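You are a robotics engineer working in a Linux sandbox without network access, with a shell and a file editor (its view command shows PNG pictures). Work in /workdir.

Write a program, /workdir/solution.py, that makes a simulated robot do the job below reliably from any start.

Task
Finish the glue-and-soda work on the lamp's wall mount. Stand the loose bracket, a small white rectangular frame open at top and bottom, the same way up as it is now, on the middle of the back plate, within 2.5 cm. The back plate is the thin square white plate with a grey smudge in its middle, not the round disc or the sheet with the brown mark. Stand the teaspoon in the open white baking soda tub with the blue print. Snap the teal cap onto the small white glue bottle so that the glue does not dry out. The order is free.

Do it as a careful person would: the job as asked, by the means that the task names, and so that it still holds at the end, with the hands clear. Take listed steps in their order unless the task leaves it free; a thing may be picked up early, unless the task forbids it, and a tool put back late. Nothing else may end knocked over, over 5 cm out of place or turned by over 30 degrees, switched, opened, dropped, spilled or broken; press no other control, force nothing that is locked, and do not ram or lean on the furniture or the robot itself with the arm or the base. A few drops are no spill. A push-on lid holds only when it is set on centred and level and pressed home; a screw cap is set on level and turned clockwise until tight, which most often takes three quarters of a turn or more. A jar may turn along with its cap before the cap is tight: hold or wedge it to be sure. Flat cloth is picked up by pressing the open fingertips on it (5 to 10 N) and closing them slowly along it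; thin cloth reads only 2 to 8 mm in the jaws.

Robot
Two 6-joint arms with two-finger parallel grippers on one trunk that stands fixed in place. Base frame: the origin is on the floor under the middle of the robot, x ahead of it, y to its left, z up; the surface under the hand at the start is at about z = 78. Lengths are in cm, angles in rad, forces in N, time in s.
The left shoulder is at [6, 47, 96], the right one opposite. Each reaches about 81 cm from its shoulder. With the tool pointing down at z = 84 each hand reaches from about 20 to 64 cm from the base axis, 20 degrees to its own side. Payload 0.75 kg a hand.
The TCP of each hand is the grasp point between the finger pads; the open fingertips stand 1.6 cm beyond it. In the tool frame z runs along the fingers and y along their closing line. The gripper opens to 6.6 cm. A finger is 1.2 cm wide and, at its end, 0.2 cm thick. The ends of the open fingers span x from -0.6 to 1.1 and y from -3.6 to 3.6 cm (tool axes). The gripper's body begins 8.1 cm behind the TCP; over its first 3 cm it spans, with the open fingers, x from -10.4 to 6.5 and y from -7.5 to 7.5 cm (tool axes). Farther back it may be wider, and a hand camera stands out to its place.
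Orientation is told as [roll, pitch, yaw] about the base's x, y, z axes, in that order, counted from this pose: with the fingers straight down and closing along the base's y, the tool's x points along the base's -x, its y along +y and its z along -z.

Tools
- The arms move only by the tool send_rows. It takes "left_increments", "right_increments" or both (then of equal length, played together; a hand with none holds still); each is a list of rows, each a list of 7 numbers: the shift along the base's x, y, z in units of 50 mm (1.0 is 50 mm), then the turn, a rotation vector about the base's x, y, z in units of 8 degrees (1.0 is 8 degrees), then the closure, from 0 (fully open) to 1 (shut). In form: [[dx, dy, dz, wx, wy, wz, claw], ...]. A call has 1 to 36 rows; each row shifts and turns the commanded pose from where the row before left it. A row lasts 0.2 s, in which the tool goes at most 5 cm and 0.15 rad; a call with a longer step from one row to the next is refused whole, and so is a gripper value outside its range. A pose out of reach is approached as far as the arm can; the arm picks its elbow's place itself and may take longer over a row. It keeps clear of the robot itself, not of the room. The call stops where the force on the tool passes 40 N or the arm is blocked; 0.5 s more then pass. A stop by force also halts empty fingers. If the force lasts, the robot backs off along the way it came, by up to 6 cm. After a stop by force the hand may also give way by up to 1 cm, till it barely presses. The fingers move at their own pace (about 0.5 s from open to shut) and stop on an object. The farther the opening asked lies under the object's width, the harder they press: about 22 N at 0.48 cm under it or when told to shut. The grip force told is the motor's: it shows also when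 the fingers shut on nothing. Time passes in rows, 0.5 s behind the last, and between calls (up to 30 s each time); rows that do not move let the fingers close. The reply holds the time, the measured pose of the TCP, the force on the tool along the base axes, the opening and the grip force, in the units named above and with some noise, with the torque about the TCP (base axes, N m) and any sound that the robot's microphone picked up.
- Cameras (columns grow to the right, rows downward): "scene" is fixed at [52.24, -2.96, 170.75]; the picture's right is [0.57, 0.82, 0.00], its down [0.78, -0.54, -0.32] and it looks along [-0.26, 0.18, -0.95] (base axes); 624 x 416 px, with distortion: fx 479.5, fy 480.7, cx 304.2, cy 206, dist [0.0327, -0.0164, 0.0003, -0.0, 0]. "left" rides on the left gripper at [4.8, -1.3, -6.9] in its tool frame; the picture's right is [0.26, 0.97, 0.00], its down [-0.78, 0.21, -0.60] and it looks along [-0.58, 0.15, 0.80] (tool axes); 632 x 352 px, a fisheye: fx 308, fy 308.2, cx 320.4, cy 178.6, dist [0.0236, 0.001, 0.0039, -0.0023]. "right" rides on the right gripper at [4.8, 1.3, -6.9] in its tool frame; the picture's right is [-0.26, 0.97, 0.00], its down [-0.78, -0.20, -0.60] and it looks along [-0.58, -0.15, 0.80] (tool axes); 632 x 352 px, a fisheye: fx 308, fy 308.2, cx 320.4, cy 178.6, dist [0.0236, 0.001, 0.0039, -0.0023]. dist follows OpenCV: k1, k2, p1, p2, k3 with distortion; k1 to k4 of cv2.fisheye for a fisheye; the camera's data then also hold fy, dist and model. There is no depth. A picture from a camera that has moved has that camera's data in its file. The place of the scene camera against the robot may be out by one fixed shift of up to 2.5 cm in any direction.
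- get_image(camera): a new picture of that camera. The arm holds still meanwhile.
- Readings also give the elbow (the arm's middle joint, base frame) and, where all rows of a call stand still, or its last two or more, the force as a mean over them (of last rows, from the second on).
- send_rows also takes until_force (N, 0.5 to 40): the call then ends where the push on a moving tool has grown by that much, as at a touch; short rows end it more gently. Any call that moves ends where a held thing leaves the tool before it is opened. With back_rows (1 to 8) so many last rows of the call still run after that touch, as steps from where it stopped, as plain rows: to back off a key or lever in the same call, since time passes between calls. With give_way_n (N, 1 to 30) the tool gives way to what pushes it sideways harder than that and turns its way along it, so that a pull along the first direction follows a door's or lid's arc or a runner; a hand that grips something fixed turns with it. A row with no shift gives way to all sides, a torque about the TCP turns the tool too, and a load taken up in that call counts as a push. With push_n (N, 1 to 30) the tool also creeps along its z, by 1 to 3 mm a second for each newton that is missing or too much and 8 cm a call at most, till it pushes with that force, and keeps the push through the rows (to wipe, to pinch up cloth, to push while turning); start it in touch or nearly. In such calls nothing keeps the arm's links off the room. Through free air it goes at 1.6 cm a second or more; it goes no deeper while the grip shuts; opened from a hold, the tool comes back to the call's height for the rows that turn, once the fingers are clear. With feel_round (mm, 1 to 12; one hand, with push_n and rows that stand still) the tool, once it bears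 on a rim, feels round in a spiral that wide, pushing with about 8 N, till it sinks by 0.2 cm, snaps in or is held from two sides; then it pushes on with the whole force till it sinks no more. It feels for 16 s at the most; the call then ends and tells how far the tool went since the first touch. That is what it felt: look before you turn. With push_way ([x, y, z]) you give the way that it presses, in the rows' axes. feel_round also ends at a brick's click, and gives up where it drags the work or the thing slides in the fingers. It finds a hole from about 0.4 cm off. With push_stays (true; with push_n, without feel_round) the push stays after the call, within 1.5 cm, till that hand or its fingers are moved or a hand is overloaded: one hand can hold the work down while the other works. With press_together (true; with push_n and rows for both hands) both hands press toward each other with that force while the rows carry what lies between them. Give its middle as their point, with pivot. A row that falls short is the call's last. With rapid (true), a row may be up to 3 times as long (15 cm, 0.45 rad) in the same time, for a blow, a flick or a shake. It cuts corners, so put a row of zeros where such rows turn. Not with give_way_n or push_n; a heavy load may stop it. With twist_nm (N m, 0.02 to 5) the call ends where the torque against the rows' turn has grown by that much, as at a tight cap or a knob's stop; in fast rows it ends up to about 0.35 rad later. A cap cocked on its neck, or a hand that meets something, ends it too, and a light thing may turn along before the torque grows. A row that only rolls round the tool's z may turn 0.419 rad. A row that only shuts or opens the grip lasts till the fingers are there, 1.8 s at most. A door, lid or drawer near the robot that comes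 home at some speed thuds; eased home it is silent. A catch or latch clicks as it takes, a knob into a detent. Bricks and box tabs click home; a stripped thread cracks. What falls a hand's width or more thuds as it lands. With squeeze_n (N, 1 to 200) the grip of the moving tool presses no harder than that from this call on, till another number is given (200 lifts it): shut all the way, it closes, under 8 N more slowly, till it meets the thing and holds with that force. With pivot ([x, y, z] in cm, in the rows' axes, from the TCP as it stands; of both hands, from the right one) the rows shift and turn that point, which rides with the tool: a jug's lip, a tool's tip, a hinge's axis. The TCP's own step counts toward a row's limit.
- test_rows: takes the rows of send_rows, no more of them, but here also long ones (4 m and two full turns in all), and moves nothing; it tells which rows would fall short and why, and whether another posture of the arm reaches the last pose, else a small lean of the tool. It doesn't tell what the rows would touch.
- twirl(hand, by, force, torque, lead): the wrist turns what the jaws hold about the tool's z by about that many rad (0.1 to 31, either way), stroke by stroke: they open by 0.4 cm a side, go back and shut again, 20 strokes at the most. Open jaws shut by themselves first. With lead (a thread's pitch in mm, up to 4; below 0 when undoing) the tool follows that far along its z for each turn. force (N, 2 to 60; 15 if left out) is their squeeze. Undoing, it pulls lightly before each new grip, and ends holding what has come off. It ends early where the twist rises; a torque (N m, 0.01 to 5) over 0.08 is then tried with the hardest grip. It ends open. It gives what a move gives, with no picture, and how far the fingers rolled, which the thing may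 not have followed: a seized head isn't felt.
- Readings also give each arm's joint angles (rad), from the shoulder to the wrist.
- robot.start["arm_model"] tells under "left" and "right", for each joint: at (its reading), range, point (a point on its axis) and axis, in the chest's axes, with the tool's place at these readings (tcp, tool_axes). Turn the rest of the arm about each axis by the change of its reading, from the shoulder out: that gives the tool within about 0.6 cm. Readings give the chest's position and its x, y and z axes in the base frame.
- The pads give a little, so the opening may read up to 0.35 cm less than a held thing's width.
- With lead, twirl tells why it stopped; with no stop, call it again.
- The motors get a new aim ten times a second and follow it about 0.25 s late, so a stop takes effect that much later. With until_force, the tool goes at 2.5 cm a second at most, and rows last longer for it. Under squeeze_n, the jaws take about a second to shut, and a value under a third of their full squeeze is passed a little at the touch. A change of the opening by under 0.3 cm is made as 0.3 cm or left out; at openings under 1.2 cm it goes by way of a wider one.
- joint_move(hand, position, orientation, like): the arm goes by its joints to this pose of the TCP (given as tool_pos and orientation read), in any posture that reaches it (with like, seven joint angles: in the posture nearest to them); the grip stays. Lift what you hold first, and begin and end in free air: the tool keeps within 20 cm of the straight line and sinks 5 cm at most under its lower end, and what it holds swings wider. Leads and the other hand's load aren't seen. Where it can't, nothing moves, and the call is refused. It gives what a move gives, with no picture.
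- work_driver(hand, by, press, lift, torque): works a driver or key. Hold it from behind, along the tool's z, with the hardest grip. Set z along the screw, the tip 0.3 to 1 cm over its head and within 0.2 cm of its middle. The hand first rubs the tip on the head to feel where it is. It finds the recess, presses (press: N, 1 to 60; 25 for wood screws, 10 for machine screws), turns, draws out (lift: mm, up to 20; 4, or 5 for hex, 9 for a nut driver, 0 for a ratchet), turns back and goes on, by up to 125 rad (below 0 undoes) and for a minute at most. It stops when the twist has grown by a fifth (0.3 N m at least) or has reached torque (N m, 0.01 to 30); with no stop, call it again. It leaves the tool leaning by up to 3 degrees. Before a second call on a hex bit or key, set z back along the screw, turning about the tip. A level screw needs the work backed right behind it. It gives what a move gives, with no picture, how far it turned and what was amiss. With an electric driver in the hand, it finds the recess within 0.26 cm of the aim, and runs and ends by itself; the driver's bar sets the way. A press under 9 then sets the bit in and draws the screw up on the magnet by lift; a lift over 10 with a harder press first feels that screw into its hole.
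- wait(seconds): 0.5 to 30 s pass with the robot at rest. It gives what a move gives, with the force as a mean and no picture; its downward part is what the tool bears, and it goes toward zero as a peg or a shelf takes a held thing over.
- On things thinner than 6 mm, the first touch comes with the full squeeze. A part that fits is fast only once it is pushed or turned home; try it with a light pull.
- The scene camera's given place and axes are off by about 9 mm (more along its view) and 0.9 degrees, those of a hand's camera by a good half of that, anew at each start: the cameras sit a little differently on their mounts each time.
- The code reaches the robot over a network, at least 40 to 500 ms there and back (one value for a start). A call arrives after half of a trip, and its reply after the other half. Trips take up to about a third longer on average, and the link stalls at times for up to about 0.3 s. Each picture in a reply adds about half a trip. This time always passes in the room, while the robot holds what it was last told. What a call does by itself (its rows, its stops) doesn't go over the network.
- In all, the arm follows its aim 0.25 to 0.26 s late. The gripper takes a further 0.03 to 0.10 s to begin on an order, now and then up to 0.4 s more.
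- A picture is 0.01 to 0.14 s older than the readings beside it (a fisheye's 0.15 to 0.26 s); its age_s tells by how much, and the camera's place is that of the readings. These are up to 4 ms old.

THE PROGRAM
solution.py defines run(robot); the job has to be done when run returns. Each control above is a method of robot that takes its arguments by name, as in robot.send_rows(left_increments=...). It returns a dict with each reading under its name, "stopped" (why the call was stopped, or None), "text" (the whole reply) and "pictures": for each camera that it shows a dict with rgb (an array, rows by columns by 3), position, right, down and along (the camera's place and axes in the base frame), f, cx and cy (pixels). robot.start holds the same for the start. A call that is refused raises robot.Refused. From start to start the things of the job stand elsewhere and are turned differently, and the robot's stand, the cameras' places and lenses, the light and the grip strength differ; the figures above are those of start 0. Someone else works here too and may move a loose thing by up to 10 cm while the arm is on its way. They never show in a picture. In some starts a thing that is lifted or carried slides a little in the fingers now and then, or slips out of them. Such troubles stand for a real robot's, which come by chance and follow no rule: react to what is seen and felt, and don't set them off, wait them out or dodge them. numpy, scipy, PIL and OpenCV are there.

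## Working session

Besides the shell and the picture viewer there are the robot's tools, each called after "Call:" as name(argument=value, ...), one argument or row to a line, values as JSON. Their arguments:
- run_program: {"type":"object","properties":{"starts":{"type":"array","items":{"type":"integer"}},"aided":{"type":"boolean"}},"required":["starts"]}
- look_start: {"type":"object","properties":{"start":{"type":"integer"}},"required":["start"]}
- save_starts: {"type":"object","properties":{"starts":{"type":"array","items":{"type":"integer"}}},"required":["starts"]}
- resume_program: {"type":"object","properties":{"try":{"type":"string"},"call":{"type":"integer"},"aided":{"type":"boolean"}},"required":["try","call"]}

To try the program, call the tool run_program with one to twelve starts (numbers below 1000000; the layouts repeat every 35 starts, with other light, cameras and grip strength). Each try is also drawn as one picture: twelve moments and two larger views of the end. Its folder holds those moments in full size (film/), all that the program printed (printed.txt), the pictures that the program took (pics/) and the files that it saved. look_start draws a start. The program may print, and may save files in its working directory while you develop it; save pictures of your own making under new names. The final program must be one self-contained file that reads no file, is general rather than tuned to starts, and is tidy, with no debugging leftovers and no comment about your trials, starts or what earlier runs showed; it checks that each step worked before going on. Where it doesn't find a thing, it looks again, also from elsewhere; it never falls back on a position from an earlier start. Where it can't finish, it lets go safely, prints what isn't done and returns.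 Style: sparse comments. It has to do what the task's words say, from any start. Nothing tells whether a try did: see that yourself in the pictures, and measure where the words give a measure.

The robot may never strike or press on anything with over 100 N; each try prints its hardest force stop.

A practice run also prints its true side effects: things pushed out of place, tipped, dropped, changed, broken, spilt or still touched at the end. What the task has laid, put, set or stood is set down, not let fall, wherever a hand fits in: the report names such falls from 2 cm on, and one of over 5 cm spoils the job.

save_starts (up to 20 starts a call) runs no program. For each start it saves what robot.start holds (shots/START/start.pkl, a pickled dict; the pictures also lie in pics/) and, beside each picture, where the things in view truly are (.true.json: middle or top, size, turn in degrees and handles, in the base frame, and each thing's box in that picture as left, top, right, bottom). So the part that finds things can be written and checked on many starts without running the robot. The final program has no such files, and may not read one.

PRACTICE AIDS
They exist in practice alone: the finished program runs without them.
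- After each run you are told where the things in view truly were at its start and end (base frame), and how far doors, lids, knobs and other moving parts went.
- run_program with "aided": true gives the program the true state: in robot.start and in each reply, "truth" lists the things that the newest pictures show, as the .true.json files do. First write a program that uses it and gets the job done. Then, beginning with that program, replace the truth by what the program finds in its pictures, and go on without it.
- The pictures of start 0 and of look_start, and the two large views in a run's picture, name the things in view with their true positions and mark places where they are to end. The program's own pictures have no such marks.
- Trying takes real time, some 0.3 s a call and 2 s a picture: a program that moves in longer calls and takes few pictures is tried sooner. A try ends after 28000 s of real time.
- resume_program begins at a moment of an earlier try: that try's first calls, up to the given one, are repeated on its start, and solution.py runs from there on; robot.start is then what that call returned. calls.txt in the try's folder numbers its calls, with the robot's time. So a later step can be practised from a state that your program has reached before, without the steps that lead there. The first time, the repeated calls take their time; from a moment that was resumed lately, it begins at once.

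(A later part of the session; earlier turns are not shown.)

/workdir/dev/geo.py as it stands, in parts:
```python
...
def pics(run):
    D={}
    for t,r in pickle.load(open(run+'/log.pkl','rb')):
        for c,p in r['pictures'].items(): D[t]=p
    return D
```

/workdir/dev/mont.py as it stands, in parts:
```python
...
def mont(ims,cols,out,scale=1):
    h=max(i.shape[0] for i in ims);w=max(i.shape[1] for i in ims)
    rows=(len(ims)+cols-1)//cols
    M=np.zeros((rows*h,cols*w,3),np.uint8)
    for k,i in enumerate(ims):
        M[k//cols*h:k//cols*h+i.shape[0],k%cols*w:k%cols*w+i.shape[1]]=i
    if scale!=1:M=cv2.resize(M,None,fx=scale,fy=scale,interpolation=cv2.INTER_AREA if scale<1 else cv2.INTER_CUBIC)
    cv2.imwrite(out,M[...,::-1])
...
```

```bash
cd /workdir; cat dev/geo.py; cat dev/fit.py; cat dev/gt.py; cat dev/gt2.py
```

```text
import numpy as np,cv2,pickle
from kin import *
class Cam:
    def __init__(s,p):
        s.rgb=p['rgb'];s.t=np.array(p['position'],float)
        s.R=Rot.from_matrix(np.array([p['right'],p['down'],p['along']]).T).as_matrix()
        s.f=np.array([p['f'],p['fy']]);s.c=np.array([p['cx'],p['cy']]);s.k=np.array(p['dist']);s.fish=p['model']=='fisheye'
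    def proj(s,P,R=None,t=None):
        X=(np.asarray(P,float)-(s.t if t is None else t))@(s.R if R is None else R)
        r=np.hypot(X[...,0],X[...,1])+1e-9;k=s.k
        if s.fish:
            a=np.arctan2(r,X[...,2]);b=a*a;d=a*(1+b*(k[0]+b*(k[1]+b*(k[2]+b*k[3]))))
        else:
            a=r/X[...,2];b=a*a;d=a*(1+b*(k[0]+b*(k[1]+b*k[4])))
        return X[...,:2]*(d/r)[...,None]*s.f+s.c
def pics(run):
    D={}
    for t,r in pickle.load(open(run+'/log.pkl','rb')):
        for c,p in r['pictures'].items(): D[t]=p
    return D
import numpy as np,cv2
from geo import *
from scipy.ndimage import map_coordinates
def unit(v): return v/np.maximum(np.linalg.norm(v,axis=-1,keepdims=True),1e-9)
def seg(a,b,step=0.3):
    a=np.array(a,float);b=np.array(b,float);n=max(2,int(np.linalg.norm(b-a)/step))
    u=((np.arange(n)+.5)/n)[:,None];return a+u*(b-a),np.tile(unit(b-a),(n,1))
def cat(L): return tuple(np.concatenate(x) for x in zip(*L))
def rect(a,b,z,step=0.3):
    c=[(a,b,z),(-a,b,z),(-a,-b,z),(a,-b,z)];return cat([seg(c[i],c[(i+1)%4],step) for i in range(4)])
def ring(r,z,n=60):
    a=np.arange(n)*2*np.pi/n;return np.c_[r*np.cos(a),r*np.sin(a),np.full(n,z)],np.c_[-np.sin(a),np.cos(a),0*a]
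def lathe(prof,C,step=0.12):
    prof=np.array(prof,float);d=np.diff(prof,axis=0);ang=np.arctan2(-d[:,0],d[:,1]);L=[]
    for i in range(len(d)):
        n=max(1,int(np.hypot(*d[i])/step));u=(np.arange(n)+.5)/n
        L.append(np.c_[prof[i]+u[:,None]*d[i],np.full(n,ang[i])])
    S=np.concatenate(L);r,z,a=S.T;rho=np.hypot(C[0],C[1]);f0=np.arctan2(C[1],C[0])
    c=(r*np.cos(a)+np.sin(a)*(z-C[2]))/(np.cos(a)*rho+1e-9);ok=np.abs(c)<1
    r,z,a,f=r[ok],z[ok],a[ok],np.arccos(c[ok])
    r,z,a,f=np.r_[r,r],np.r_[z,z],np.r_[a,a],np.r_[f0+f,f0-f]
    P=np.c_[r*np.cos(f),r*np.sin(f),z];N=np.c_[np.cos(a)*np.cos(f),np.cos(a)*np.sin(f),np.sin(a)]
    out=[(P,unit(np.cross(N,C-P)))]
    for i in range(1,len(d)):
        if ang[i]>ang[i-1]:
            P,T=ring(*prof[i],max(8,int(prof[i,0]*2*np.pi/step)));e=unit(P*[1,1,0]);V=C-P
            s=[np.cos(b)*(e*V).sum(1)+np.sin(b)*V[:,2] for b in ang[i-1:i+1]]
            k=s[0]*s[1]<0;out.append((P[k],(T*np.sign(s[0])[:,None])[k]))
    P,T=cat(out)
    Q=P[:,None]+unit(C-P)[:,None]*np.arange(.2,9,.15)[None,:,None]
    inside=np.hypot(Q[...,0],Q[...,1])<np.interp(Q[...,2],prof[1:-1,1],prof[1:-1,0],left=0,right=0)-0.01
    k=~inside.any(1);return P[k],T[k]
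BOTTLE=[(0,0),(1.3,0),(1.4,.15),(1.4,4.4),(1.3,4.9),(1.0,5.3),(.72,5.5),(.72,6.2),(.32,6.4),(.1,8.6),(0,8.6)]
CAP=[(0,0),(.7,0),(.7,2.5),(.45,2.8),(0,2.8)]
SH={'back plate':lambda C:rect(5,5.3,.2),'bracket box':lambda C:rect(2,3.5,4),'soda tub':lambda C:ring(4.2,6.9),
 'instant glue bottle':lambda C:lathe(BOTTLE,C),'glue cap':lambda C:lathe(CAP,C)}
def feats(rgb,s=0.8):
    l=np.log(cv2.GaussianBlur(rgb.astype(np.float32),(0,0),s)+20)
    return np.dstack([l.mean(2),3*(l[...,0]-l[...,2]),3*(l[...,0]-l[...,1])])
def samp(im,uv):
    sh=uv.shape[:-1];m=uv.reshape(-1,sh[-1],2).astype(np.float32)
    return cv2.remap(im,m,None,cv2.INTER_LINEAR,borderMode=cv2.BORDER_REPLICATE).reshape(*sh,-1)
def edges(F,uv,n,rng):
    s=np.arange(-rng-1,rng+1.01,.5);pr=samp(F,uv[:,None]+s[None,:,None]*n[:,None])
    g=np.linalg.norm(pr[:,2:]-pr[:,:-2],axis=2);s=s[1:-1]
    w=g*np.exp(-.5*(s/rng)**2);w[:,[0,-1]]=0;i=np.clip(w.argmax(1),1,len(s)-2);k=np.arange(len(i))
    a,b,c=g[k,i-1],g[k,i],g[k,i+1];off=np.clip(.5*(a-c)/np.minimum(a-2*b+c,-1e-6),-1,1)
    return s[i]+.5*off,b
def world(T,cam,t=None):
    t=cam.t if t is None else t;L=[]
    for th in T:
        if th['name'] in SH:
            Q=rot([0,0,np.radians(th['yaw'])]);o=np.array([*th['centre'][:2],78.])
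            P,D=SH[th['name']](Q.T@(t-o));L.append((P@Q.T+o,D@Q.T))
    return cat(L)
def fingermask(rgb):
    m=(cv2.GaussianBlur(rgb.max(2),(0,0),1)<55).astype(np.uint8);m=cv2.morphologyEx(m,cv2.MORPH_OPEN,np.ones((5,5)))
    n,l=cv2.connectedComponents(m);k=np.isin(l,[i for i in np.unique(l[-1]) if i]);return cv2.dilate(k.astype(np.uint8),np.ones((9,9)))
def fitcam(p,T,x0=None,rngs=(25,20,15,10,6,4,3,2,2,1.5,1.5)):
    cam=Cam(p);F=feats(cam.rgb);M=fingermask(cam.rgb);x=np.zeros(6) if x0 is None else x0.copy();h,w=M.shape
    pr=lambda x,P:cam.proj(P,rot(x[3:])@cam.R,cam.t+x[:3])
    for rng in rngs:
        P,D=world(T,cam,cam.t+x[:3]);uv=pr(x,P);t=unit(pr(x,P+.01*D)-uv);n=t[:,::-1]*[1,-1]
        ok=(uv>3).all(1)&(uv<[w-4,h-4]).all(1);ok[ok]=M[uv[ok,1].astype(int),uv[ok,0].astype(int)]==0
        P,uv,n=P[ok],uv[ok],n[ok]
        if len(P)<20:return None
        d,g=edges(F,uv,n,rng)
        Jm=np.array([((pr(x+1e-4*e,P)-uv)*n).sum(1)/1e-4 for e in np.eye(6)]).T
        dx=np.zeros(6);pri=np.diag([1/1.]*3+[1/.06]*3)**2*max(1,rng/2)**2
        for i in range(8):
            r=d-Jm@dx;wt=np.minimum(g/.08,1)/(1+(r/(rng/4))**2)**2
            H=(Jm.T*wt)@Jm+pri;dx=np.linalg.solve(H,(Jm.T*wt)@d-pri@x)
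        x+=dx
    return x,np.sqrt(np.diag(np.linalg.inv(H))),np.mean(np.abs(r)<1),pr(x,P),len(P),H
def draw(rgb,uvs,s=2):
    im=cv2.resize(rgb,None,fx=s,fy=s,interpolation=cv2.INTER_CUBIC)
    for uv,c in zip(uvs,[(255,0,0),(0,255,0),(0,0,255),(255,255,0),(255,0,255),(0,255,255)]*5):
        for u in uv:
            if np.abs(u).max()<2000:cv2.circle(im,tuple(np.round((u+.5)*s-.5).astype(int)),1 if s>1 else 0,c,-1)
    return im
import sys,json;sys.path.insert(0,'/workdir/dev')
from fit import *
import fit
np.set_printoptions(precision=2,suppress=True,linewidth=200)
def truth(s):
    T={}
    for c in ['scene','left','right']:
        for t in json.load(open(f'/workdir/shots/{s%35}/pics/000_{c}.true.json'))['things']:T.setdefault(t['name'],t)
    return T
def tensor(rgb,s):
    F=feats(rgb,1.);gx=cv2.Sobel(F,-1,1,0)/8;gy=cv2.Sobel(F,-1,0,1)/8
    a,b,c=(gx*gx).sum(2),(gx*gy).sum(2),(gy*gy).sum(2);m=a+c+.02**2
    return cv2.GaussianBlur(np.dstack([(a-c)/m,2*b/m])*(1-fingermask(rgb))[...,None],(0,0),s).astype(np.float32)
def coarse(items,T,h):
    g=np.radians(np.arange(-9,9.1,1.));G=np.stack(np.meshgrid(g,g,g,indexing='ij'),-1).reshape(-1,3);Rs=Rot.from_rotvec(G).as_matrix();S=0
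    for t,r in items:
        p=r['pictures'][h];cam=Cam(p);st=r['state'];Rt=ori(st[h+'_orientation']);pt=np.array(st[h+'_tool_pos'])
        P,D=world([x for x in T if x['name'] in('back plate','soda tub','bracket box')],cam);uv=cam.proj(P);k=(uv>-20).all(1)&(uv<[650,300]).all(1);P,D,uv=P[k][::2],D[k][::2],uv[k][::2]
        if len(P)<5:continue
        n=unit(cam.proj(P+.01*D)-uv)[:,::-1]*[1,-1]
        X=np.einsum('ni,gij->gnj',(P-pt)@Rt,Rs)@Rt.T+pt
        E=cv2.remap(tensor(cam.rgb,3),cam.proj(X).astype(np.float32),None,cv2.INTER_LINEAR)
        S=S+(E[...,0]*(n[:,0]**2-n[:,1]**2)+E[...,1]*2*n[:,0]*n[:,1]).sum(1)
    return G[S.argmax()]
if __name__=='__main__':
  OUT={}
  for s in (0,3,12,26):
    L=pickle.load(open(f'runs/004_start{s}/log.pkl','rb'));T=list(truth(s).values())
    for h in('left','right'):
        items=[(t,r) for t,r in L if h in r['pictures'] and t.startswith(h) and '_f' not in t]
        w=coarse(items,T,h);print(s,h,np.degrees(w));OUT[s,h]=[]
        for t,r in items:
            p=r['pictures'][h];cam=Cam(p);st=r['state'];Rt=ori(st[h+'_orientation']);pt=np.array(st[h+'_tool_pos'])
            ww=Rt@w;x0=np.r_[rot(ww)@(cam.t-pt)+pt-cam.t,ww]
            o=fitcam(p,T,x0,(14,10,8,6,4,3,2,2,1.5,1.5))
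            if o is None:continue
            x=o[0];dp=rot(x[3:])@(pt-cam.t)+cam.t+x[:3]-pt
            OUT[s,h].append((t,r,o))
            if s in(0,):print(' ',t.ljust(8),'tool rot',np.degrees(Rt.T@x[3:]),'tcp shift w',dp,'t',Rt.T@dp,'sd',np.degrees(o[1][3:]).max().round(2),round(o[2],2),o[4])
  pickle.dump(OUT,open('dev/gt.pkl','wb'))
import sys;sys.path.insert(0,'/workdir/dev')
from gt import *
from shape import fm
fit.fingermask=fm
BOT=[(0,0),(1.27,0),(1.42,.12),(1.42,4.43),(1.29,4.92),(.95,5.3),(.79,5.4),(.8,6.15),(.35,6.38),(.09,8.6),(0,8.6)]
CP=[(0,0),(.58,0),(.5,2.54),(.34,2.8),(0,2.8)];TUB=[(0,0),(3.8,0),(4.12,5.5),(4.22,6.85),(0,6.85)]
SH.update({'instant glue bottle':lambda C:lathe(BOT,C,.25),'glue cap':lambda C:lathe(CP,C,.25),'soda tub':lambda C:lathe(TUB,C,.35)})
def tens(rgb,s,M):
    F=feats(rgb,1.);gx=cv2.Sobel(F,-1,1,0)/8;gy=cv2.Sobel(F,-1,0,1)/8
    a,b,c=(gx*gx).sum(2),(gx*gy).sum(2),(gy*gy).sum(2);m=a+c+.035**2
    return cv2.GaussianBlur(np.dstack([(a-c)/m,2*b/m])*(1-M)[...,None],(0,0),s).astype(np.float32)
g=np.radians(np.arange(-9,9.1,.9));G=np.stack(np.meshgrid(g,g,g[::2],indexing='ij'),-1).reshape(-1,3);Rs=Rot.from_rotvec(G).as_matrix()
def one(r,h,T):
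    p=r['pictures'][h];cam=Cam(p);st=r['state'];Rt=ori(st[h+'_orientation']);pt=np.array(st[h+'_tool_pos']);M=fm(cam.rgb)
    P,D=world(T,cam);uv=cam.proj(P);k=(uv>-25).all(1)&(uv<[655,300]).all(1);P,D,uv=P[k][::2],D[k][::2],uv[k][::2]
    n=unit(cam.proj(P+.01*D)-uv)[:,::-1]*[1,-1]
    X=np.einsum('ni,gij->gnj',(P-pt)@Rt,Rs)@Rt.T+pt
    E=cv2.remap(tens(cam.rgb,2.5,M),cam.proj(X).astype(np.float32),None,cv2.INTER_LINEAR)
    S=(E[...,0]*(n[:,0]**2-n[:,1]**2)+E[...,1]*2*n[:,0]*n[:,1]).sum(1);best=None;Ef=tens(cam.rgb,.8,M)
    for c in range(4):
        w=G[S.argmax()];S[np.linalg.norm(G-w,axis=1)<np.radians(2.5)]=-1e9;ww=Rt@w
        o=fitcam(p,T,np.r_[rot(ww)@(cam.t-pt)+pt-cam.t,ww],(10,8,6,4,4,3,2,2,1.5,1.5))
        if o is None:continue
        x=o[0];R=rot(x[3:])@cam.R;P,D=world(T,cam,cam.t+x[:3]);uv=cam.proj(P,R,cam.t+x[:3]);n=unit(cam.proj(P+.01*D,R,cam.t+x[:3])-uv)[:,::-1]*[1,-1]
        E=cv2.remap(Ef,uv[None].astype(np.float32),None,cv2.INTER_LINEAR)[0];sc=(E[...,0]*(n[:,0]**2-n[:,1]**2)+E[...,1]*2*n[:,0]*n[:,1]).sum()
        if best is None or sc>best[0]:best=(sc,o)
    return best
if __name__=='__main__':
  OUT={}
  for s in (0,3,12,26):
    L=pickle.load(open(f'runs/004_start{s}/log.pkl','rb'));T=list(truth(s).values())
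    for h in('left','right'):
        OUT[s,h]=[]
        for t,r in [(t,r) for t,r in L if h in r['pictures'] and t.startswith(h) and '_f' not in t]:
            b=one(r,h,T)
            if b:OUT[s,h].append((t,r,b[1],b[0]))
  pickle.dump(OUT,open('dev/gt.pkl','wb'))
```

```bash
cd /workdir; cat dev/cal.py; cat dev/fing.py; cat dev/mont.py; cat solution.py; cat shots/0/pics/000_scene.true.json | head -c 5000
```

```text
import sys;sys.path.insert(0,'/workdir/dev')
from gt import *
O=pickle.load(open('/workdir/dev/gt.pkl','rb'))
def design(K,h,p,st):
    cam=Cam(p);Rt=ori(st[h+'_orientation']);q=np.array(st[h+'_joint angles'])[J]
    p,R,Jm=K.fk(q);A=Jm.copy();A[:3]+=np.cross(Jm[3:].T,cam.t-p).T
    B=np.zeros((6,6));B[:3,:3]=Rt;B[3:,3:]=Rt
    return np.hstack([A,B])
def calib(s,h):
    K=Kin(pickle.load(open(f'/workdir/shots/{s}/start.pkl','rb')),h);D=[];sd=np.r_[np.full(6,.04),[.5]*3,[.008]*3]
    for t,r,o,sc in O[s,h]:
        if o[2]>.7 and sc>100:D.append((design(K,h,r['pictures'][h],r['state']),o[0],np.linalg.inv(np.linalg.inv(o[5])+np.diag([.05]*3+[.002]*3)**2)))
    w=np.ones(len(D))
    for it in range(10):
        th=np.linalg.solve(sum(k*A.T@W@A for k,(A,x,W) in zip(w,D))+np.diag(sd**-2.),sum(k*A.T@W@x for k,(A,x,W) in zip(w,D)))
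        w=1/(1+np.array([(x-A@th)@W@(x-A@th) for A,x,W in D])/8)
    def f(p,st):
        c=Cam(p);x=design(K,h,p,st)@th;c.t=c.t+x[:3];c.R=rot(x[3:])@c.R;return c
    return f
if __name__=='__main__':
    L=pickle.load(open('runs/003_start0/log.pkl','rb'));F={h:calib(0,h) for h in('left','right')};sp=truth(0)['teaspoon'];Z=rot([0,0,np.radians(sp['yaw'])]);o=np.array([*sp['centre'][:2],78]);ims=[]
    for i,(t,r) in enumerate(L):
        if r['pictures'] and t in('s95','s86','s86y','bt30','bt50c'):
            h=list(r['pictures'])[0];c=F[h](r['pictures'][h],L[i-1][1]);print(t,Z.T@(c.t-o))
            u,v=np.meshgrid(np.arange(-8,8,.0125),np.arange(2,-2,-.0125)[::1])
            P=np.dstack([u,v,0*u+.8]) if t[0]=='s' else np.dstack([u,0*u,v+1])
            im=cv2.remap(c.rgb,c.proj(P@Z.T+o).astype(np.float32),None,cv2.INTER_CUBIC)
            im[::80,::4]=(255,0,0);im[::4,::80]=(255,0,0);ims.append(im)
    cv2.imwrite('dev/m1.png',np.vstack(ims)[...,::-1])
import sys;sys.path.insert(0,'/workdir/dev')
from gt import *
from mont import mont
def toolcam(p,st,h):
    c=Cam(p);Rt=ori(st[h+'_orientation']);pt=np.array(st[h+'_tool_pos']);c.R=Rt.T@c.R;c.t=Rt.T@(c.t-pt);return c
inst=[]
for s in (0,3,12,26):
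    L=dict(pickle.load(open(f'runs/004_start{s}/log.pkl','rb')))
    for h in('left','right'):inst.append([(toolcam(L[f'{h}_f{c}']['pictures'][h],L[f'{h}_f{c}']['state'],h),L[f'{h}_f{c}']['state'][h+'_width']) for c in(0,.5,1)])
for s in range(40):
    st=pickle.load(open(f'shots/{s}/start.pkl','rb'))
    for h in('left','right'):inst.append([(toolcam(st['pictures'][h],st,h),6.6)])
print(inst[0][0][0].t,inst[1][0][0].t,inst[20][0][0].t)
def pts(m,w):
    A=np.array([m[0],m[1],-1.5]);B=np.array([m[2],m[3],m[4]]);B2=np.array([m[2],m[8],m[4]]);C=np.array([m[5],m[9],m[4]]);D=np.array([m[7],m[6],-2.5])
    u=np.linspace(.05,.95,14)[:,None];v=np.linspace(.2,.8,5)[:,None]
    L=[(A+u*(B-A),np.tile(unit(B-A),(14,1)))]
    if w>1:L+=[(B2+v*(C-B2),np.tile(unit(C-B2),(5,1))),(C+u*(D-C),np.tile(unit(D-C),(14,1)))]
    P,T=cat(L);P=P+[0,w/2,0];return np.r_[P,P*[1,-1,1]],np.r_[T,-T*[1,-1,1]]
m=np.array([1.481, 1.302, 0.879, 0.068, 1.431, -0.11, 0.344, -1.451, 0.009, -0.005])
pr=lambda c,x,P:c.proj(P,rot(x[3:])@c.R,c.t+x[:3])
Ls=[[np.log(cv2.GaussianBlur(c.rgb.astype(np.float32).mean(2),(0,0),.7)+40) for c,w in I] for I in inst]
def coarse(i,m):
    g=np.arange(-1.8,1.81,.1);G=np.stack(np.meshgrid(g,g,g[::2],indexing='ij'),-1).reshape(-1,3);S=0
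    for (c,w),Lm in zip(inst[i],Ls[i]):
        P,T=pts(m,w);uv=c.proj(P);n=unit(c.proj(P+.01*T)-uv)[:,::-1]*[1,-1];B=cv2.GaussianBlur(Lm,(0,0),2.5);Gr=np.dstack([cv2.Sobel(B,-1,1,0),cv2.Sobel(B,-1,0,1)])
        Gr/=np.linalg.norm(Gr,axis=2,keepdims=True)+.5
        S=S+(cv2.remap(Gr,c.proj(P[None]-G[:,None]).astype(np.float32),None,1)*n).sum((1,2))
    return np.r_[G[np.abs(S).argmax()],0,0,0],S[np.abs(S).argmax()]
def refine(idx,X,m,rngs):
  for rng in rngs:
    Hm=np.eye(10)/.5**2;bm=np.zeros(10);keep=[];allr=[]
    for i in idx:
        Jx=[];Jm=[];d=[]
        for (c,w),Lm in zip(inst[i],Ls[i]):
            P,T=pts(m,w);uv=pr(c,X[i],P);n=unit(pr(c,X[i],P+.01*T)-uv)[:,::-1]*[1,-1];dd,g=edges(Lm[...,None],uv,n,rng);d.append(dd)
            Jx.append(np.array([((pr(c,X[i]+1e-4*e,P)-uv)*n).sum(1)/1e-4 for e in np.eye(6)]).T);Jm.append(np.array([((pr(c,X[i],pts(m+1e-4*e,w)[0])-uv)*n).sum(1)/1e-4 for e in np.eye(10)]).T)
        Jx,Jm,d=np.vstack(Jx),np.vstack(Jm),np.concatenate(d);w=1/(1+(d/(rng/2))**2)*(6 if i<8 else 1);pri=np.diag(np.array([.6]*3+[.006]*3)**-2.)*max(1,rng/2)**2
        Hx=np.linalg.inv((Jx.T*w)@Jx+pri);bx=(Jx.T*w)@d-pri@X[i];Bx=(Jx.T*w)@Jm
        Hm+=(Jm.T*w)@Jm-Bx.T@Hx@Bx;bm+=(Jm.T*w)@d-Bx.T@Hx@bx;keep.append((i,Hx,bx,Bx));allr.append(np.median(np.abs(d)))
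    dm=np.linalg.solve(Hm,bm);m=m+dm
    for i,Hx,bx,Bx in keep:X[i]+=Hx@(bx-Bx@dm)
  return m,np.array(allr)
X=np.zeros((len(inst),6))
for i in range(8):X[i],s=coarse(i,m)

for i in range(len(inst)):X[i],s=coarse(i,m)
m,r=refine(range(len(inst)),X,m,(8,6,6,6,6,4,4,4,4,4,3,3,3,3,3,3));print(m.round(3).tolist(),r.max(),np.median(r));print(X[:8,:3],np.degrees(X[:8,3:]));print(X[8::2].mean(0),X[9::2].mean(0),X.std(0))
mont([draw(c.rgb[60:300,170:470],[pr(c,X[i],pts(m,w)[0])-[170,60]],2) for i in (4,5) for c,w in inst[i]],3,'dev/m1.png')

for i in (0,1,4,5):
  for (c,w),Lm in zip(inst[i],Ls[i]):
    P,T=pts(m,w);uv=pr(c,X[i],P);n=unit(pr(c,X[i],P+.01*T)-uv)[:,::-1]*[1,-1];dd,g=edges(Lm[...,None],uv,n,4);print(i,w,dd.reshape(2,-1)[:,[0,6,13,16,19,25,32] if w>1 else [0,6,13]].round(1).tolist())
import pickle,sys,numpy as np,cv2
def mont(ims,cols,out,scale=1):
    h=max(i.shape[0] for i in ims);w=max(i.shape[1] for i in ims)
    rows=(len(ims)+cols-1)//cols
    M=np.zeros((rows*h,cols*w,3),np.uint8)
    for k,i in enumerate(ims):
        M[k//cols*h:k//cols*h+i.shape[0],k%cols*w:k%cols*w+i.shape[1]]=i
    if scale!=1:M=cv2.resize(M,None,fx=scale,fy=scale,interpolation=cv2.INTER_AREA if scale<1 else cv2.INTER_CUBIC)
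    cv2.imwrite(out,M[...,::-1])
if __name__=='__main__':
    cam=sys.argv[1];S=[int(x) for x in sys.argv[3:]]
    ims=[]
    for s in S:
        im=pickle.load(open(f'shots/{s}/start.pkl','rb'))['pictures'][cam]['rgb'].copy()
        cv2.putText(im,str(s),(5,20),0,0.7,(255,255,0),2);ims.append(im)
    mont(ims,3,sys.argv[2])
import numpy as np, cv2
from scipy.spatial.transform import Rotation
DOWN=np.diag([-1.,1,-1])
def unit(v): return v/np.maximum(np.linalg.norm(v,axis=-1,keepdims=True),1e-9)
def spin(axis,a):
    a=np.asarray(a,float);R=np.zeros(a.shape+(3,3));i,j=(axis+1)%3,(axis+2)%3
    R[...,axis,axis]=1;R[...,i,i]=R[...,j,j]=np.cos(a);R[...,j,i]=np.sin(a);R[...,i,j]=-np.sin(a);return R
def rotvec(R): return Rotation.from_matrix(R).as_rotvec()
class Chain:
    def __init__(s,model,chest):
        P=np.array(model['point']);s.shoulder=P[1]+chest
        s.l=np.linalg.norm([P[3]-P[1],P[5]-P[3],model['tcp']-P[5]],axis=1)
    def fk(s,q):
        q=np.asarray(q,float);Z=spin(2,q[...,0]);F=Z@spin(1,q[...,1]+q[...,2])
        R=F@spin(2,q[...,3])@spin(1,q[...,4])@spin(2,q[...,5])
        return s.shoulder+s.l[0]*(Z@spin(1,q[...,1]))[...,2]+s.l[1]*F[...,2]+s.l[2]*R[...,2],R
    def ik(s,p,R):
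        w=p-s.l[2]*R[...,2]-s.shoulder;d=np.linalg.norm(w,axis=-1);a,b=s.l[:2]
        bend=np.arccos(np.clip((d*d-a*a-b*b)/(2*a*b),-1,1));waist=np.arctan2(w[...,1],w[...,0])
        upper=np.arccos(w[...,2]/d)-np.arctan2(b*np.sin(bend),a+b*np.cos(bend))
        M=np.swapaxes(spin(2,waist)@spin(1,upper+bend),-1,-2)@R
        return np.stack([waist,upper,bend,np.arctan2(M[...,1,2],M[...,0,2]),np.arccos(np.clip(M[...,2,2],-1,1)),np.arctan2(M[...,2,1],-M[...,2,0])],-1)
    def jac(s,q):
        p,R=s.fk(q);P,Q=s.fk(q+1e-5*np.eye(6));return np.hstack([P-p,rotvec(Q@R.T)]).T/1e-5
def ori(o): return Rotation.from_euler('xyz',o).as_matrix()@DOWN
def tool(yaw,tilt=0): return Rotation.from_euler('yz',[-tilt,yaw],degrees=True).as_matrix()@DOWN
import pickle
np.set_printoptions(precision=2,suppress=True,linewidth=200)
OUT=open('out.txt','w')
def log(*a): print(*a,file=OUT,flush=True)
class Arm:
    def __init__(s,robot,h):
        s.r=robot;s.h=h;s.K=Chain(robot.start['arm_model'][h],np.array([0,0,96.]));s.claw=0;s.read(robot.start)
        s.lo=np.array([-4,-12,-10,-7,-6,-5])/1000;s.hi=np.array([4,22,15,7,6,5])/1000
    def read(s,r):
        s.last=r;s.p=np.array(r[s.h+'_tool_pos']);s.R=ori(r[s.h+'_orientation']);s.q=s.K.ik(s.p,s.R);s.F=np.array(r[s.h+'_ft_force'])
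    def sync(s,p,R):
        r=s.r.joint_move(hand=s.h,position=list(map(float,p)),orientation=list(map(float,Rotation.from_matrix(R@DOWN).as_euler('xyz'))))
        s.read(r);s.c=s.K.ik(np.array(p,float),R);s.show('sync')
    def show(s,t,x=''):
        log(t.ljust(7),s.p,'e',((s.q-s.c)*1000).round().astype(int),'dp',s.p-s.K.fk(s.c)[0],'F',s.F,'t',s.last['time'],s.last['stopped'] or '',x,[(k,v) for k,v in s.last.items() if not k.startswith(('left_','right_','chest','text','truth','pict','stopped','time','left joints','right joints'))] or '')
    def send(s,c,step=3,hold=1,**kw):
        p0,R0=s.K.fk(s.c);p1,R1=s.K.fk(c);w=rotvec(R1@R0.T)
        n=int(max(1,np.ceil(np.linalg.norm(p1-p0)/step),np.ceil(np.linalg.norm(w)/.13)))
        rows=[[*((p1-p0)/n/5),*(np.degrees(w)/n/8),s.claw]]*n+[[0]*6+[s.claw]]*hold
        s.read(s.r.send_rows(**{s.h+'_increments':[list(map(float,x)) for x in rows]},**kw));s.c=c.copy()
    def go(s,p,R,tag='go',**kw):
        s.send(s.K.ik(np.array(p,float),R),**kw);s.show(tag)
    def fine(s,p,R,n=5):
        g=s.K.ik(np.array(p,float),R)
        for i in range(n):
            d=g-s.q;q0=s.q;act=np.abs(d)>[.0008,.0008,.0012,.003,.002,.004]
            c=np.where(act,g-np.where(d>0,s.lo,s.hi),s.c)
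            s.send(c);e=s.q-s.c;moved=np.abs(s.q-q0)>.001
            s.lo=np.where(act&(d>0),np.where(moved,e,np.minimum(s.lo,e)-.001),s.lo);s.hi=np.where(act&(d<0),np.where(moved,e,np.maximum(s.hi,e)+.001),s.hi)
            s.show('fine',f'ERR {s.p-p} {((s.q-g)*1000).round().astype(int)}')
            if np.linalg.norm(s.p-p)<.08:break
def run(robot):
    a=Arm(robot,'right');log(a.K.l,a.K.shoulder,a.q,robot.start['right_joint angles'])
    a.sync([28,-40,100],tool(0))
    R=tool(20)
    for p in ([36,-38,92],[36,-38,88],[36,-38,92],[40,-38,92],[36,-38,92],[36,-34,92],[36,-38,92]):a.go(p,R)
    a.fine([46,-38,90],R);a.fine([46,-38,87],R);a.fine([46.3,-38,86],R);a.fine([46.3,-37.7,85],R);a.fine([46,-38,84],R)
    a.claw=1;a.fine([46,-38,82],R)
    for i in range(12):
        p,Q=a.K.fk(a.c);a.go(p-[0,0,.5],Q,'press',hold=3)
        if a.last['stopped']:break
    p,Q=a.K.fk(a.c);a.go([46,-38,84],R,'up')
    a.sync([46,-38,86],R)
    a.go([46,-38,82],R)
    a.go([46,-38,77],R,'until',step=.5,until_force=8)
    a.send(a.c);a.show('still')
    p,Q=a.K.fk(a.c);a.go(p+[0,0,5],Q,'up5')
    a.sync([46,-38,86],R)
    a.go([46,-38,80],R)
    a.send(a.c,hold=20,push_n=15);a.show('push')
    a.send(a.c);a.show('still')
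    p,Q=a.K.fk(a.c);a.go(p+[0,0,5],Q,'up5')
    a.sync([40,-38,95],R)
{"time_s": 0.0, "things": [{"name": "bracket box", "centre": [33.5, 30.5, 80.0], "size": [4.0, 7.0, 4.0], "yaw": -90.0, "tilt": 0, "foot_top_z": [78.0, 82.0], "box": [371, 173, 412, 217]}, {"name": "back plate", "centre": [45.2, 28.6, 78.1], "size": [10.0, 10.6, 0.2], "yaw": -15.0, "tilt": 0, "foot_top_z": [78.0, 78.2], "box": [384, 218, 455, 285]}, {"name": "teaspoon", "centre": [34.2, -18.7, 78.7], "size": [14.0, 2.9, 1.4], "yaw": 5.0, "tilt": 0, "foot_top_z": [78.0, 79.4], "handles": [[32.3, -18.9, 78.7]], "box": [153, 316, 200, 382]}, {"name": "soda tub", "centre": [48.6, 7.1, 81.5], "size": [8.4, 8.4, 6.9], "yaw": 48.0, "tilt": 0, "foot_top_z": [78.0, 84.9], "box": [316, 302, 366, 354]}, {"name": "instant glue bottle", "centre": [34.8, 4.8, 82.3], "size": [2.8, 2.8, 8.6], "yaw": -157.0, "tilt": 0, "foot_top_z": [78.0, 86.6], "box": [277, 264, 294, 284]}, {"name": "glue cap", "centre": [33.0, 10.0, 79.4], "size": [1.4, 1.4, 2.8], "yaw": -90.0, "tilt": 0, "foot_top_z": [78.0, 80.8], "box": [300, 248, 307, 257]}, {"name": "pipe lamp body", "centre": [60.8, 26.0, 83.6], "size": [12.9, 8.9, 11.2], "yaw": -114.0, "tilt": 0, "foot_top_z": [78.0, 89.2], "box": [425, 293, 531, 360]}, {"name": "small powder cup", "centre": [62.3, 12.8, 79.6], "size": [6.4, 6.4, 3.3], "yaw": -90.0, "tilt": 0, "foot_top_z": [78.0, 81.3], "box": [394, 359, 434, 400]}, {"name": "marked pipe", "centre": [57.0, 53.0, 84.8], "size": [12.9, 8.9, 8.9], "yaw": -90.0, "tilt": 0, "foot_top_z": [80.3, 89.2], "box": [528, 180, 624, 260]}]}
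```

View /workdir/start0/pics/000_scene.png

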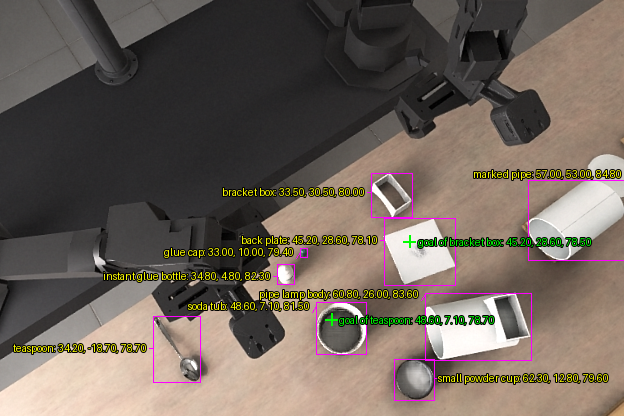

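```bash
cd /workdir; cat > /tmp/a.py <<'E'
import sys;sys.path.insert(0,'dev')
from geo import *
from mont import mont
D=pics('runs/003_start0');print(list(D))
mont([D[k]['rgb'] for k in ['b100','b91','c88','c84','k95','t95','s95','bt30']],2,'dev/m1.png')
ims=[]
for s in (0,3,12,26):
    ims.append(pics(f'runs/004_start{s}')['park']['rgb'])
mont(ims,2,'dev/m2.png')
E
python3 /tmp/a.py; cat dev/tab.py; python3 dev/tab.py | head -60
```

```text
['park', 'b100', 'b94', 'b91', 'b91b', 'bt30', 'bt50', 'bt50c', 'c88', 'c84', 'k95', 'k88', 'k88t', 'p95', 't95', 't90', 't88t', 's95', 's86', 's86y', 's86t']
import pickle,json,glob,os,numpy as np
S=sorted(int(x) for x in os.listdir('shots'))
for s in S:
    d=pickle.load(open(f'shots/{s}/start.pkl','rb'))
    T={}
    for c in ['scene','left','right']:
        for t in json.load(open(f'shots/{s}/pics/000_{c}.true.json'))['things']:
            T.setdefault(t['name'],t)
    p=d['pictures']['scene']
    print(s,'L',d['left_tool_pos'],'R',d['right_tool_pos'],'cam',p['position'],p['along'],p['f'],p['rgb'].shape, d['chest position'])
    print('    '+' | '.join(f"{n[:9]} {t['centre']} {t['size']} {t['yaw']:.0f}" for n,t in T.items() if n in('bracket box','back plate','teaspoon','soda tub','instant glue bottle','glue cap')))
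    print('    '+' | '.join(f"{n} {t['centre']}" for n,t in T.items() if n not in('bracket box','back plate','teaspoon','soda tub','instant glue bottle','glue cap')))
0 L [34.52, 30.85, 110.93] R [35.18, -3.93, 103.36] cam [ 52.24  -2.96 170.75] [-0.2649  0.1837 -0.9466] 479.5 (416, 624, 3) [-0.01, -0.01, 95.99]
    bracket b [33.5, 30.5, 80.0] [4.0, 7.0, 4.0] -90 | back plat [45.2, 28.6, 78.1] [10.0, 10.6, 0.2] -15 | teaspoon [34.2, -18.7, 78.7] [14.0, 2.9, 1.4] 5 | soda tub [48.6, 7.1, 81.5] [8.4, 8.4, 6.9] 48 | instant g [34.8, 4.8, 82.3] [2.8, 2.8, 8.6] -157 | glue cap [33.0, 10.0, 79.4] [1.4, 1.4, 2.8] -90
    pipe lamp body [60.8, 26.0, 83.6] | small powder cup [62.3, 12.8, 79.6] | marked pipe [57.0, 53.0, 84.8]
1 L [28.38, 6.27, 107.6] R [33.8, -24.68, 110.41] cam [ 52.82  21.3  175.25] [-0.2905 -0.2763 -0.9161] 531.7 (416, 624, 3) [0.02, -0.0, 96.02]
    bracket b [27.4, 14.0, 80.0] [4.0, 7.0, 4.0] -90 | back plat [42.0, 17.4, 78.1] [10.0, 10.6, 0.2] 111 | teaspoon [51.9, -24.3, 78.7] [14.0, 2.9, 1.4] -50 | soda tub [47.2, -6.6, 81.5] [8.4, 8.4, 6.9] -21 | instant g [34.2, -24.5, 82.3] [2.8, 2.8, 8.6] -85 | glue cap [33.0, 0.0, 79.4] [1.4, 1.4, 2.8] -90
    pipe lamp body [60.8, 16.0, 83.6] | small powder cup [62.3, 2.8, 79.6]
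2 L [30.27, 18.38, 108.67] R [34.44, -8.06, 103.37] cam [ 49.    -7.21 212.51] [-0.127   0.1364 -0.9825] 558.6 (416, 624, 3) [-0.01, -0.0, 96.0]
    bracket b [38.3, 34.7, 80.0] [4.0, 7.0, 4.0] -90 | back plat [44.0, 18.9, 78.1] [10.0, 10.6, 0.2] -16 | teaspoon [45.7, -19.6, 78.7] [14.0, 2.9, 1.4] -88 | soda tub [49.1, -2.6, 81.5] [8.4, 8.4, 6.9] 94 | instant g [35.5, 0.2, 82.3] [2.8, 2.8, 8.6] 141 | glue cap [33.0, 10.0, 79.4] [1.4, 1.4, 2.8] -90
    pipe lamp body [60.8, 26.0, 83.6] | small powder cup [62.3, 12.8, 79.6]
3 L [33.11, 12.54, 103.44] R [31.48, -16.24, 103.57] cam [ 19.07  16.25 176.62] [ 0.1915 -0.1752 -0.9657] 475.4 (416, 624, 3) [-0.0, 0.01, 96.01]
    bracket b [33.3, 10.7, 80.0] [4.0, 7.0, 4.0] -90 | back plat [45.7, 26.9, 78.1] [10.0, 10.6, 0.2] -162 | teaspoon [29.3, -26.6, 78.7] [14.0, 2.9, 1.4] -118 | soda tub [53.5, -6.7, 81.5] [8.4, 8.4, 6.9] 91 | instant g [28.7, -3.5, 82.3] [2.8, 2.8, 8.6] -11 | glue cap [33.0, 5.0, 79.4] [1.4, 1.4, 2.8] -90
    pipe lamp body [60.8, 21.0, 83.6] | small powder cup [62.3, 7.8, 79.6]
4 L [32.23, 14.7, 103.48] R [27.85, -8.14, 108.97] cam [ 53.    -6.17 176.31] [-0.1945  0.1254 -0.9729] 460.6 (416, 624, 3) [0.0, -0.01, 96.0]
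    bracket b [31.3, 10.2, 80.0] [4.0, 7.0, 4.0] -90 | back plat [43.8, 23.7, 78.1] [10.0, 10.6, 0.2] -26 | teaspoon [45.7, -20.8, 78.7] [14.0, 2.9, 1.4] -50 | soda tub [44.9, 9.6, 81.5] [8.4, 8.4, 6.9] 95 | instant g [34.2, 1.1, 82.3] [2.8, 2.8, 8.6] 20 | glue cap [33.0, 5.0, 79.4] [1.4, 1.4, 2.8] -90
    pipe lamp body [60.8, 21.0, 83.6] | small powder cup [62.3, 7.8, 79.6]
5 L [34.4, 8.47, 103.41] R [30.75, -17.7, 110.96] cam [6.9570e+01 8.0000e-02 1.7459e+02] [-0.3752 -0.0183 -0.9268] 463.9 (416, 624, 3) [0.01, 0.0, 96.0]
    bracket b [31.5, 18.8, 80.0] [4.0, 7.0, 4.0] -90 | back plat [38.2, 7.6, 78.1] [10.0, 10.6, 0.2] -59 | teaspoon [32.8, -26.1, 78.7] [14.0, 2.9, 1.4] 88 | soda tub [61.6, -13.3, 81.5] [8.4, 8.4, 6.9] 125 | instant g [38.0, -15.0, 82.3] [2.8, 2.8, 8.6] 28 | glue cap [33.0, -5.0, 79.4] [1.4, 1.4, 2.8] -90
    pipe lamp body [60.8, 11.0, 83.6] | small powder cup [62.3, -2.2, 79.6] | marked pipe [57.0, 38.0, 84.8] | pipe cradle [57.0, 38.0, 79.8]
6 L [36.62, 20.26, 103.53] R [34.37, -8.49, 103.35] cam [ -1.93  14.54 173.85] [ 0.3207 -0.1048 -0.9414] 526.0 (416, 624, 3) [-0.0, 0.02, 95.99]
    bracket b [26.6, 20.6, 80.0] [4.0, 7.0, 4.0] -90 | back plat [45.5, 21.8, 78.1] [10.0, 10.6, 0.2] 125 | teaspoon [44.2, -25.8, 78.7] [14.0, 2.9, 1.4] -70 | soda tub [41.2, 7.1, 81.5] [8.4, 8.4, 6.9] 19 | instant g [41.6, -2.5, 82.3] [2.8, 2.8, 8.6] 128 | glue cap [33.0, 10.0, 79.4] [1.4, 1.4, 2.8] -90
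    pipe lamp body [60.8, 26.0, 83.6] | small powder cup [62.3, 12.8, 79.6] | marked pipe [57.0, 53.0, 84.8]
7 L [27.08, 10.43, 108.6] R [31.43, -16.34, 103.55] cam [ 58.07  21.01 171.77] [-0.2686 -0.2036 -0.9415] 517.3 (416, 624, 3) [0.02, 0.0, 96.0]
    bracket b [45.2, 15.6, 80.0] [4.0, 7.0, 4.0] -90 | back plat [50.2, 25.2, 78.1] [10.0, 10.6, 0.2] 25 | teaspoon [37.5, -25.4, 78.7] [14.0, 2.9, 1.4] -74 | soda tub [52.7, -0.9, 81.5] [8.4, 8.4, 6.9] 169 | instant g [44.0, -11.2, 82.3] [2.8, 2.8, 8.6] -163 | glue cap [38.0, 10.0, 79.4] [1.4, 1.4, 2.8] -90
    
8 L [32.28, 14.62, 103.54] R [26.67, -11.35, 107.24] cam [-11.    14.03 199.32] [ 0.4076 -0.099  -0.9078] 558.6 (416, 624, 3) [0.01, -0.02, 96.0]
    bracket b [27.4, 10.4, 80.0] [4.0, 7.0, 4.0] -90 | back plat [34.2, 23.8, 78.1] [10.0, 10.6, 0.2] 157 | teaspoon [31.9, -18.0, 78.7] [14.0, 2.9, 1.4] 65 | soda tub [57.7, -1.2, 81.5] [8.4, 8.4, 6.9] -177 | instant g [36.9, -7.0, 82.3] [2.8, 2.8, 8.6] 88 | glue cap [33.0, 5.0, 79.4] [1.4, 1.4, 2.8] -90
    pipe lamp body [60.8, 21.0, 83.6] | small powder cup [62.3, 7.8, 79.6]
9 L [30.68, 17.84, 108.9] R [26.56, -11.58, 109.3] cam [ 71.9  -20.31 204.57] [-0.2908  0.2023 -0.9351] 558.6 (416, 624, 3) [0.01, -0.01, 96.0]
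    bracket b [32.8, 13.5, 80.0] [4.0, 7.0, 4.0] -90 | back plat [45.3, 28.7, 78.1] [10.0, 10.6, 0.2] 120 | teaspoon [36.0, -26.1, 78.7] [14.0, 2.9, 1.4] 143 | soda tub [53.9, -12.4, 81.5] [8.4, 8.4, 6.9] 144 | instant g [26.1, 4.9, 82.3] [2.8, 2.8, 8.6] 11 | glue cap [33.0, 5.0, 79.4] [1.4, 1.4, 2.8] -90
    pipe lamp body [60.8, 21.0, 83.6] | small powder cup [62.3, 7.8, 79.6]
10 L [31.54, 16.25, 106.41] R [27.89, -8.0, 106.81] cam [ 43.05   2.25 179.67] [-0.0989  0.056  -0.9935] 451.6 (416, 624, 3) [0.02, -0.0, 96.0]
    bracket b [42.5, 11.7, 80.0] [4.0, 7.0, 4.0] -90 | back plat [45.6, 21.6, 78.1] [10.0, 10.6, 0.2] 36 | teaspoon [52.0, -16.7, 78.7] [14.0, 2.9, 1.4] 163 | soda tub [49.3, 1.9, 81.5] [8.4, 8.4, 6.9] -175 | instant g [29.2, 0.6, 82.3] [2.8, 2.8, 8.6] -143 | glue cap [33.0, 10.0, 79.4] [1.4, 1.4, 2.8] -90
    pipe lamp body [60.8, 26.0, 83.6] | small powder cup [62.3, 12.8, 79.6]
11 L [33.21, 12.39, 103.53] R [32.29, -14.48, 103.47] cam [ 68.97  -9.92 209.09] [-0.2776  0.136  -0.951 ] 558.6 (416, 624, 3) [-0.01, 0.01, 95.99]
    bracket b [39.2, 4.6, 80.0] [4.0, 7.0, 4.0] -90 | back plat [44.6, 32.1, 78.1] [10.0, 10.6, 0.2] -163 | teaspoon [38.0, -27.4, 78.7] [14.0, 2.9, 1.4] -162 | soda tub [48.3, -3.9, 81.5] [8.4, 8.4, 6.9] 170 | instant g [38.3, -5.6, 82.3] [2.8, 2.8, 8.6] 75 | glue cap [33.0, 5.0, 79.4] [1.4, 1.4, 2.8] -90
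    pipe lamp body [60.8, 21.0, 83.6] | small powder cup [62.3, 7.8, 79.6]
12 L [31.66, 15.99, 103.56] R [26.27, -12.29, 108.54] cam [ 29.77  -8.85 171.36] [ 0.0882  0.167  -0.982 ] 558.6 (416, 624, 3) [0.02, -0.01, 96.02]
    bracket b [39.1, 11.1, 80.0] [4.0, 7.0, 4.0] -90 | back plat [39.1, 22.6, 78.1] [10.0, 10.6, 0.2] 58 | teaspoon [32.8, -18.1, 78.7] [14.0, 2.9, 1.4] -30 | soda tub [56.2, -5.7, 81.5] [8.4, 8.4, 6.9] 67 | instant g [42.6, 0.6, 82.3] [2.8, 2.8, 8.6] -139 | glue cap [33.0, 5.0, 79.4] [1.4, 1.4, 2.8] -90
    pipe lamp body [60.8, 21.0, 83.6] | small powder cup [62.3, 7.8, 79.6] | marked pipe [57.0, 48.0, 84.8]
13 L [35.47, 22.25, 103.54] R [28.92, -2.5, 107.52] cam [  5.85   0.21 170.21] [ 0.3084  0.1606 -0.9376] 477.1 (416, 624, 3) [0.02, -0.01, 96.01]
    bracket b [26.9, 13.2, 80.0] [4.0, 7.0, 4.0] -90 | back plat [36.3, 35.2, 78.1] [10.0, 10.6, 0.2] 164 | teaspoon [36.6, -10.7, 78.7] [14.0, 2.9, 1.4] -151 | soda tub [54.9, 1.3, 81.5] [8.4, 8.4, 6.9] -32 | instant g [36.0, 5.4, 82.3] [2.8, 2.8, 8.6] 108 | glue cap [33.0, 10.0, 79.4] [1.4, 1.4, 2.8] -90
    pipe lamp body [60.8, 26.0, 83.6] | small powder cup [62.3, 12.8, 79.6] | marked pipe [57.0, 53.0, 84.8] | pipe cradle [57.0, 53.0, 79.8]
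14 L [35.7, 26.55, 109.04] R [34.41, -8.2, 103.35] cam [ 58.12  34.57 175.86] [-0.2697 -0.2792 -0.9216] 503.3 (416, 624, 3) [-0.0, 0.0, 96.0]
    bracket b [31.5, 30.6, 80.0] [4.0, 7.0, 4.0] -90 | back plat [43.1, 38.5, 78.1] [10.0, 10.6, 0.2] -25 | teaspoon [49.0, -17.5, 78.7] [14.0, 2.9, 1.4] -65 | soda tub [60.4, 3.6, 81.5] [8.4, 8.4, 6.9] 98 | instant g [35.6, 0.6, 82.3] [2.8, 2.8, 8.6] -128 | glue cap [33.0, 10.0, 79.4] [1.4, 1.4, 2.8] -90
    pipe lamp body [60.8, 26.0, 83.6] | marked pipe [57.0, 53.0, 84.8] | small powder cup [62.3, 12.8, 79.6]
15 L [33.84, 10.24, 103.43] R [34.91, -23.05, 103.56] cam [ 39.81  10.02 174.3 ] [-0.0399 -0.1401 -0.9893] 558.6 (416, 624, 3) [-0.01, -0.02, 96.01]
    bracket b [39.2, 3.8, 80.0] [4.0, 7.0, 4.0] -90 | back plat [37.9, 17.7, 78.1] [10.0, 10.6, 0.2] 27 | teaspoon [39.2, -26.8, 78.7] [14.0, 2.9, 1.4] -1 | soda tub [60.9, -6.5, 81.5] [8.4, 8.4, 6.9] -115 | instant g [27.2, -13.9, 82.3] [2.8, 2.8, 8.6] -72 | glue cap [33.0, 5.0, 79.4] [1.4, 1.4, 2.8] -90
    pipe lamp body [60.8, 21.0, 83.6] | small powder cup [62.3, 7.8, 79.6] | paper sheet [60.5, -45.0, 78.0]
16 L [27.15, 10.26, 107.98] R [33.62, -11.08, 103.44] cam [ 48.21   0.61 212.27] [-0.1677 -0.0403 -0.985 ] 558.6 (416, 624, 3) [0.01, 0.02, 96.0]
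    bracket b [40.5, 6.1, 80.0] [4.0, 7.0, 4.0] -90 | back plat [46.9, 21.5, 78.1] [10.0, 10.6, 0.2] -176 | teaspoon [30.8, -29.3, 78.7] [14.0, 2.9, 1.4] 121 | soda tub [43.0, -9.9, 81.5] [8.4, 8.4, 6.9] 118 | instant g [26.5, 1.2, 82.3] [2.8, 2.8, 8.6] -81 | glue cap [33.0, 5.0, 79.4] [1.4, 1.4, 2.8] -90
    small powder cup [62.3, 7.8, 79.6] | pipe lamp body [60.8, 21.0, 83.6]
17 L [32.88, 13.33, 103.48] R [38.0, -23.55, 106.44] cam [ 53.24 -11.24 172.53] [-0.2613  0.1494 -0.9536] 537.3 (416, 624, 3) [0.0, 0.0, 95.98]
    bracket b [47.6, 12.1, 80.0] [4.0, 7.0, 4.0] -90 | back plat [40.5, 25.8, 78.1] [10.0, 10.6, 0.2] 174 | teaspoon [39.9, -20.2, 78.7] [14.0, 2.9, 1.4] -65 | soda tub [46.4, 1.3, 81.5] [8.4, 8.4, 6.9] -31 | instant g [25.6, -15.6, 82.3] [2.8, 2.8, 8.6] 167 | glue cap [33.0, 0.0, 79.4] [1.4, 1.4, 2.8] -90
    pipe lamp body [60.8, 16.0, 83.6] | small powder cup [62.3, 2.8, 79.6] | marked pipe [57.0, 43.0, 84.8] | paper sheet [60.5, -50.0, 78.0]
18 L [27.93, 7.96, 108.14] R [34.51, -23.68, 103.6] cam [ 50.86  11.8  176.8 ] [-0.2536 -0.1665 -0.9529] 464.1 (416, 624, 3) [-0.01, 0.02, 96.02]
    bracket b [27.9, 12.8, 80.0] [4.0, 7.0, 4.0] -90 | back plat [45.8, 24.0, 78.1] [10.0, 10.6, 0.2] 8 | teaspoon [38.4, -33.8, 78.7] [14.0, 2.9, 1.4] -134 | soda tub [57.3, -9.8, 81.5] [8.4, 8.4, 6.9] 88 | instant g [26.8, -16.0, 82.3] [2.8, 2.8, 8.6] 13 | glue cap [33.0, 5.0, 79.4] [1.4, 1.4, 2.8] -90
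    paper sheet [60.5, -45.0, 78.0] | pipe lamp body [60.8, 21.0, 83.6] | small powder cup [62.3, 7.8, 79.6]
19 L [26.64, 11.56, 109.1] R [27.13, -10.27, 107.82] cam [ 57.62   9.26 169.52] [-0.3395 -0.0764 -0.9375] 529.5 (416, 624, 3) [-0.01, 0.01, 96.0]
    bracket b [46.3, 8.2, 80.0] [4.0, 7.0, 4.0] -90 | back plat [45.5, 25.6, 78.1] [10.0, 10.6, 0.2] 90 | teaspoon [34.5, -19.4, 78.7] [14.0, 2.9, 1.4] 37 | soda tub [48.8, -7.7, 81.5] [8.4, 8.4, 6.9] -112 | instant g [39.0, -2.4, 82.3] [2.8, 2.8, 8.6] -70 | glue cap [33.0, 0.0, 79.4] [1.4, 1.4, 2.8] -90
    pipe lamp body [60.8, 16.0, 83.6]
```

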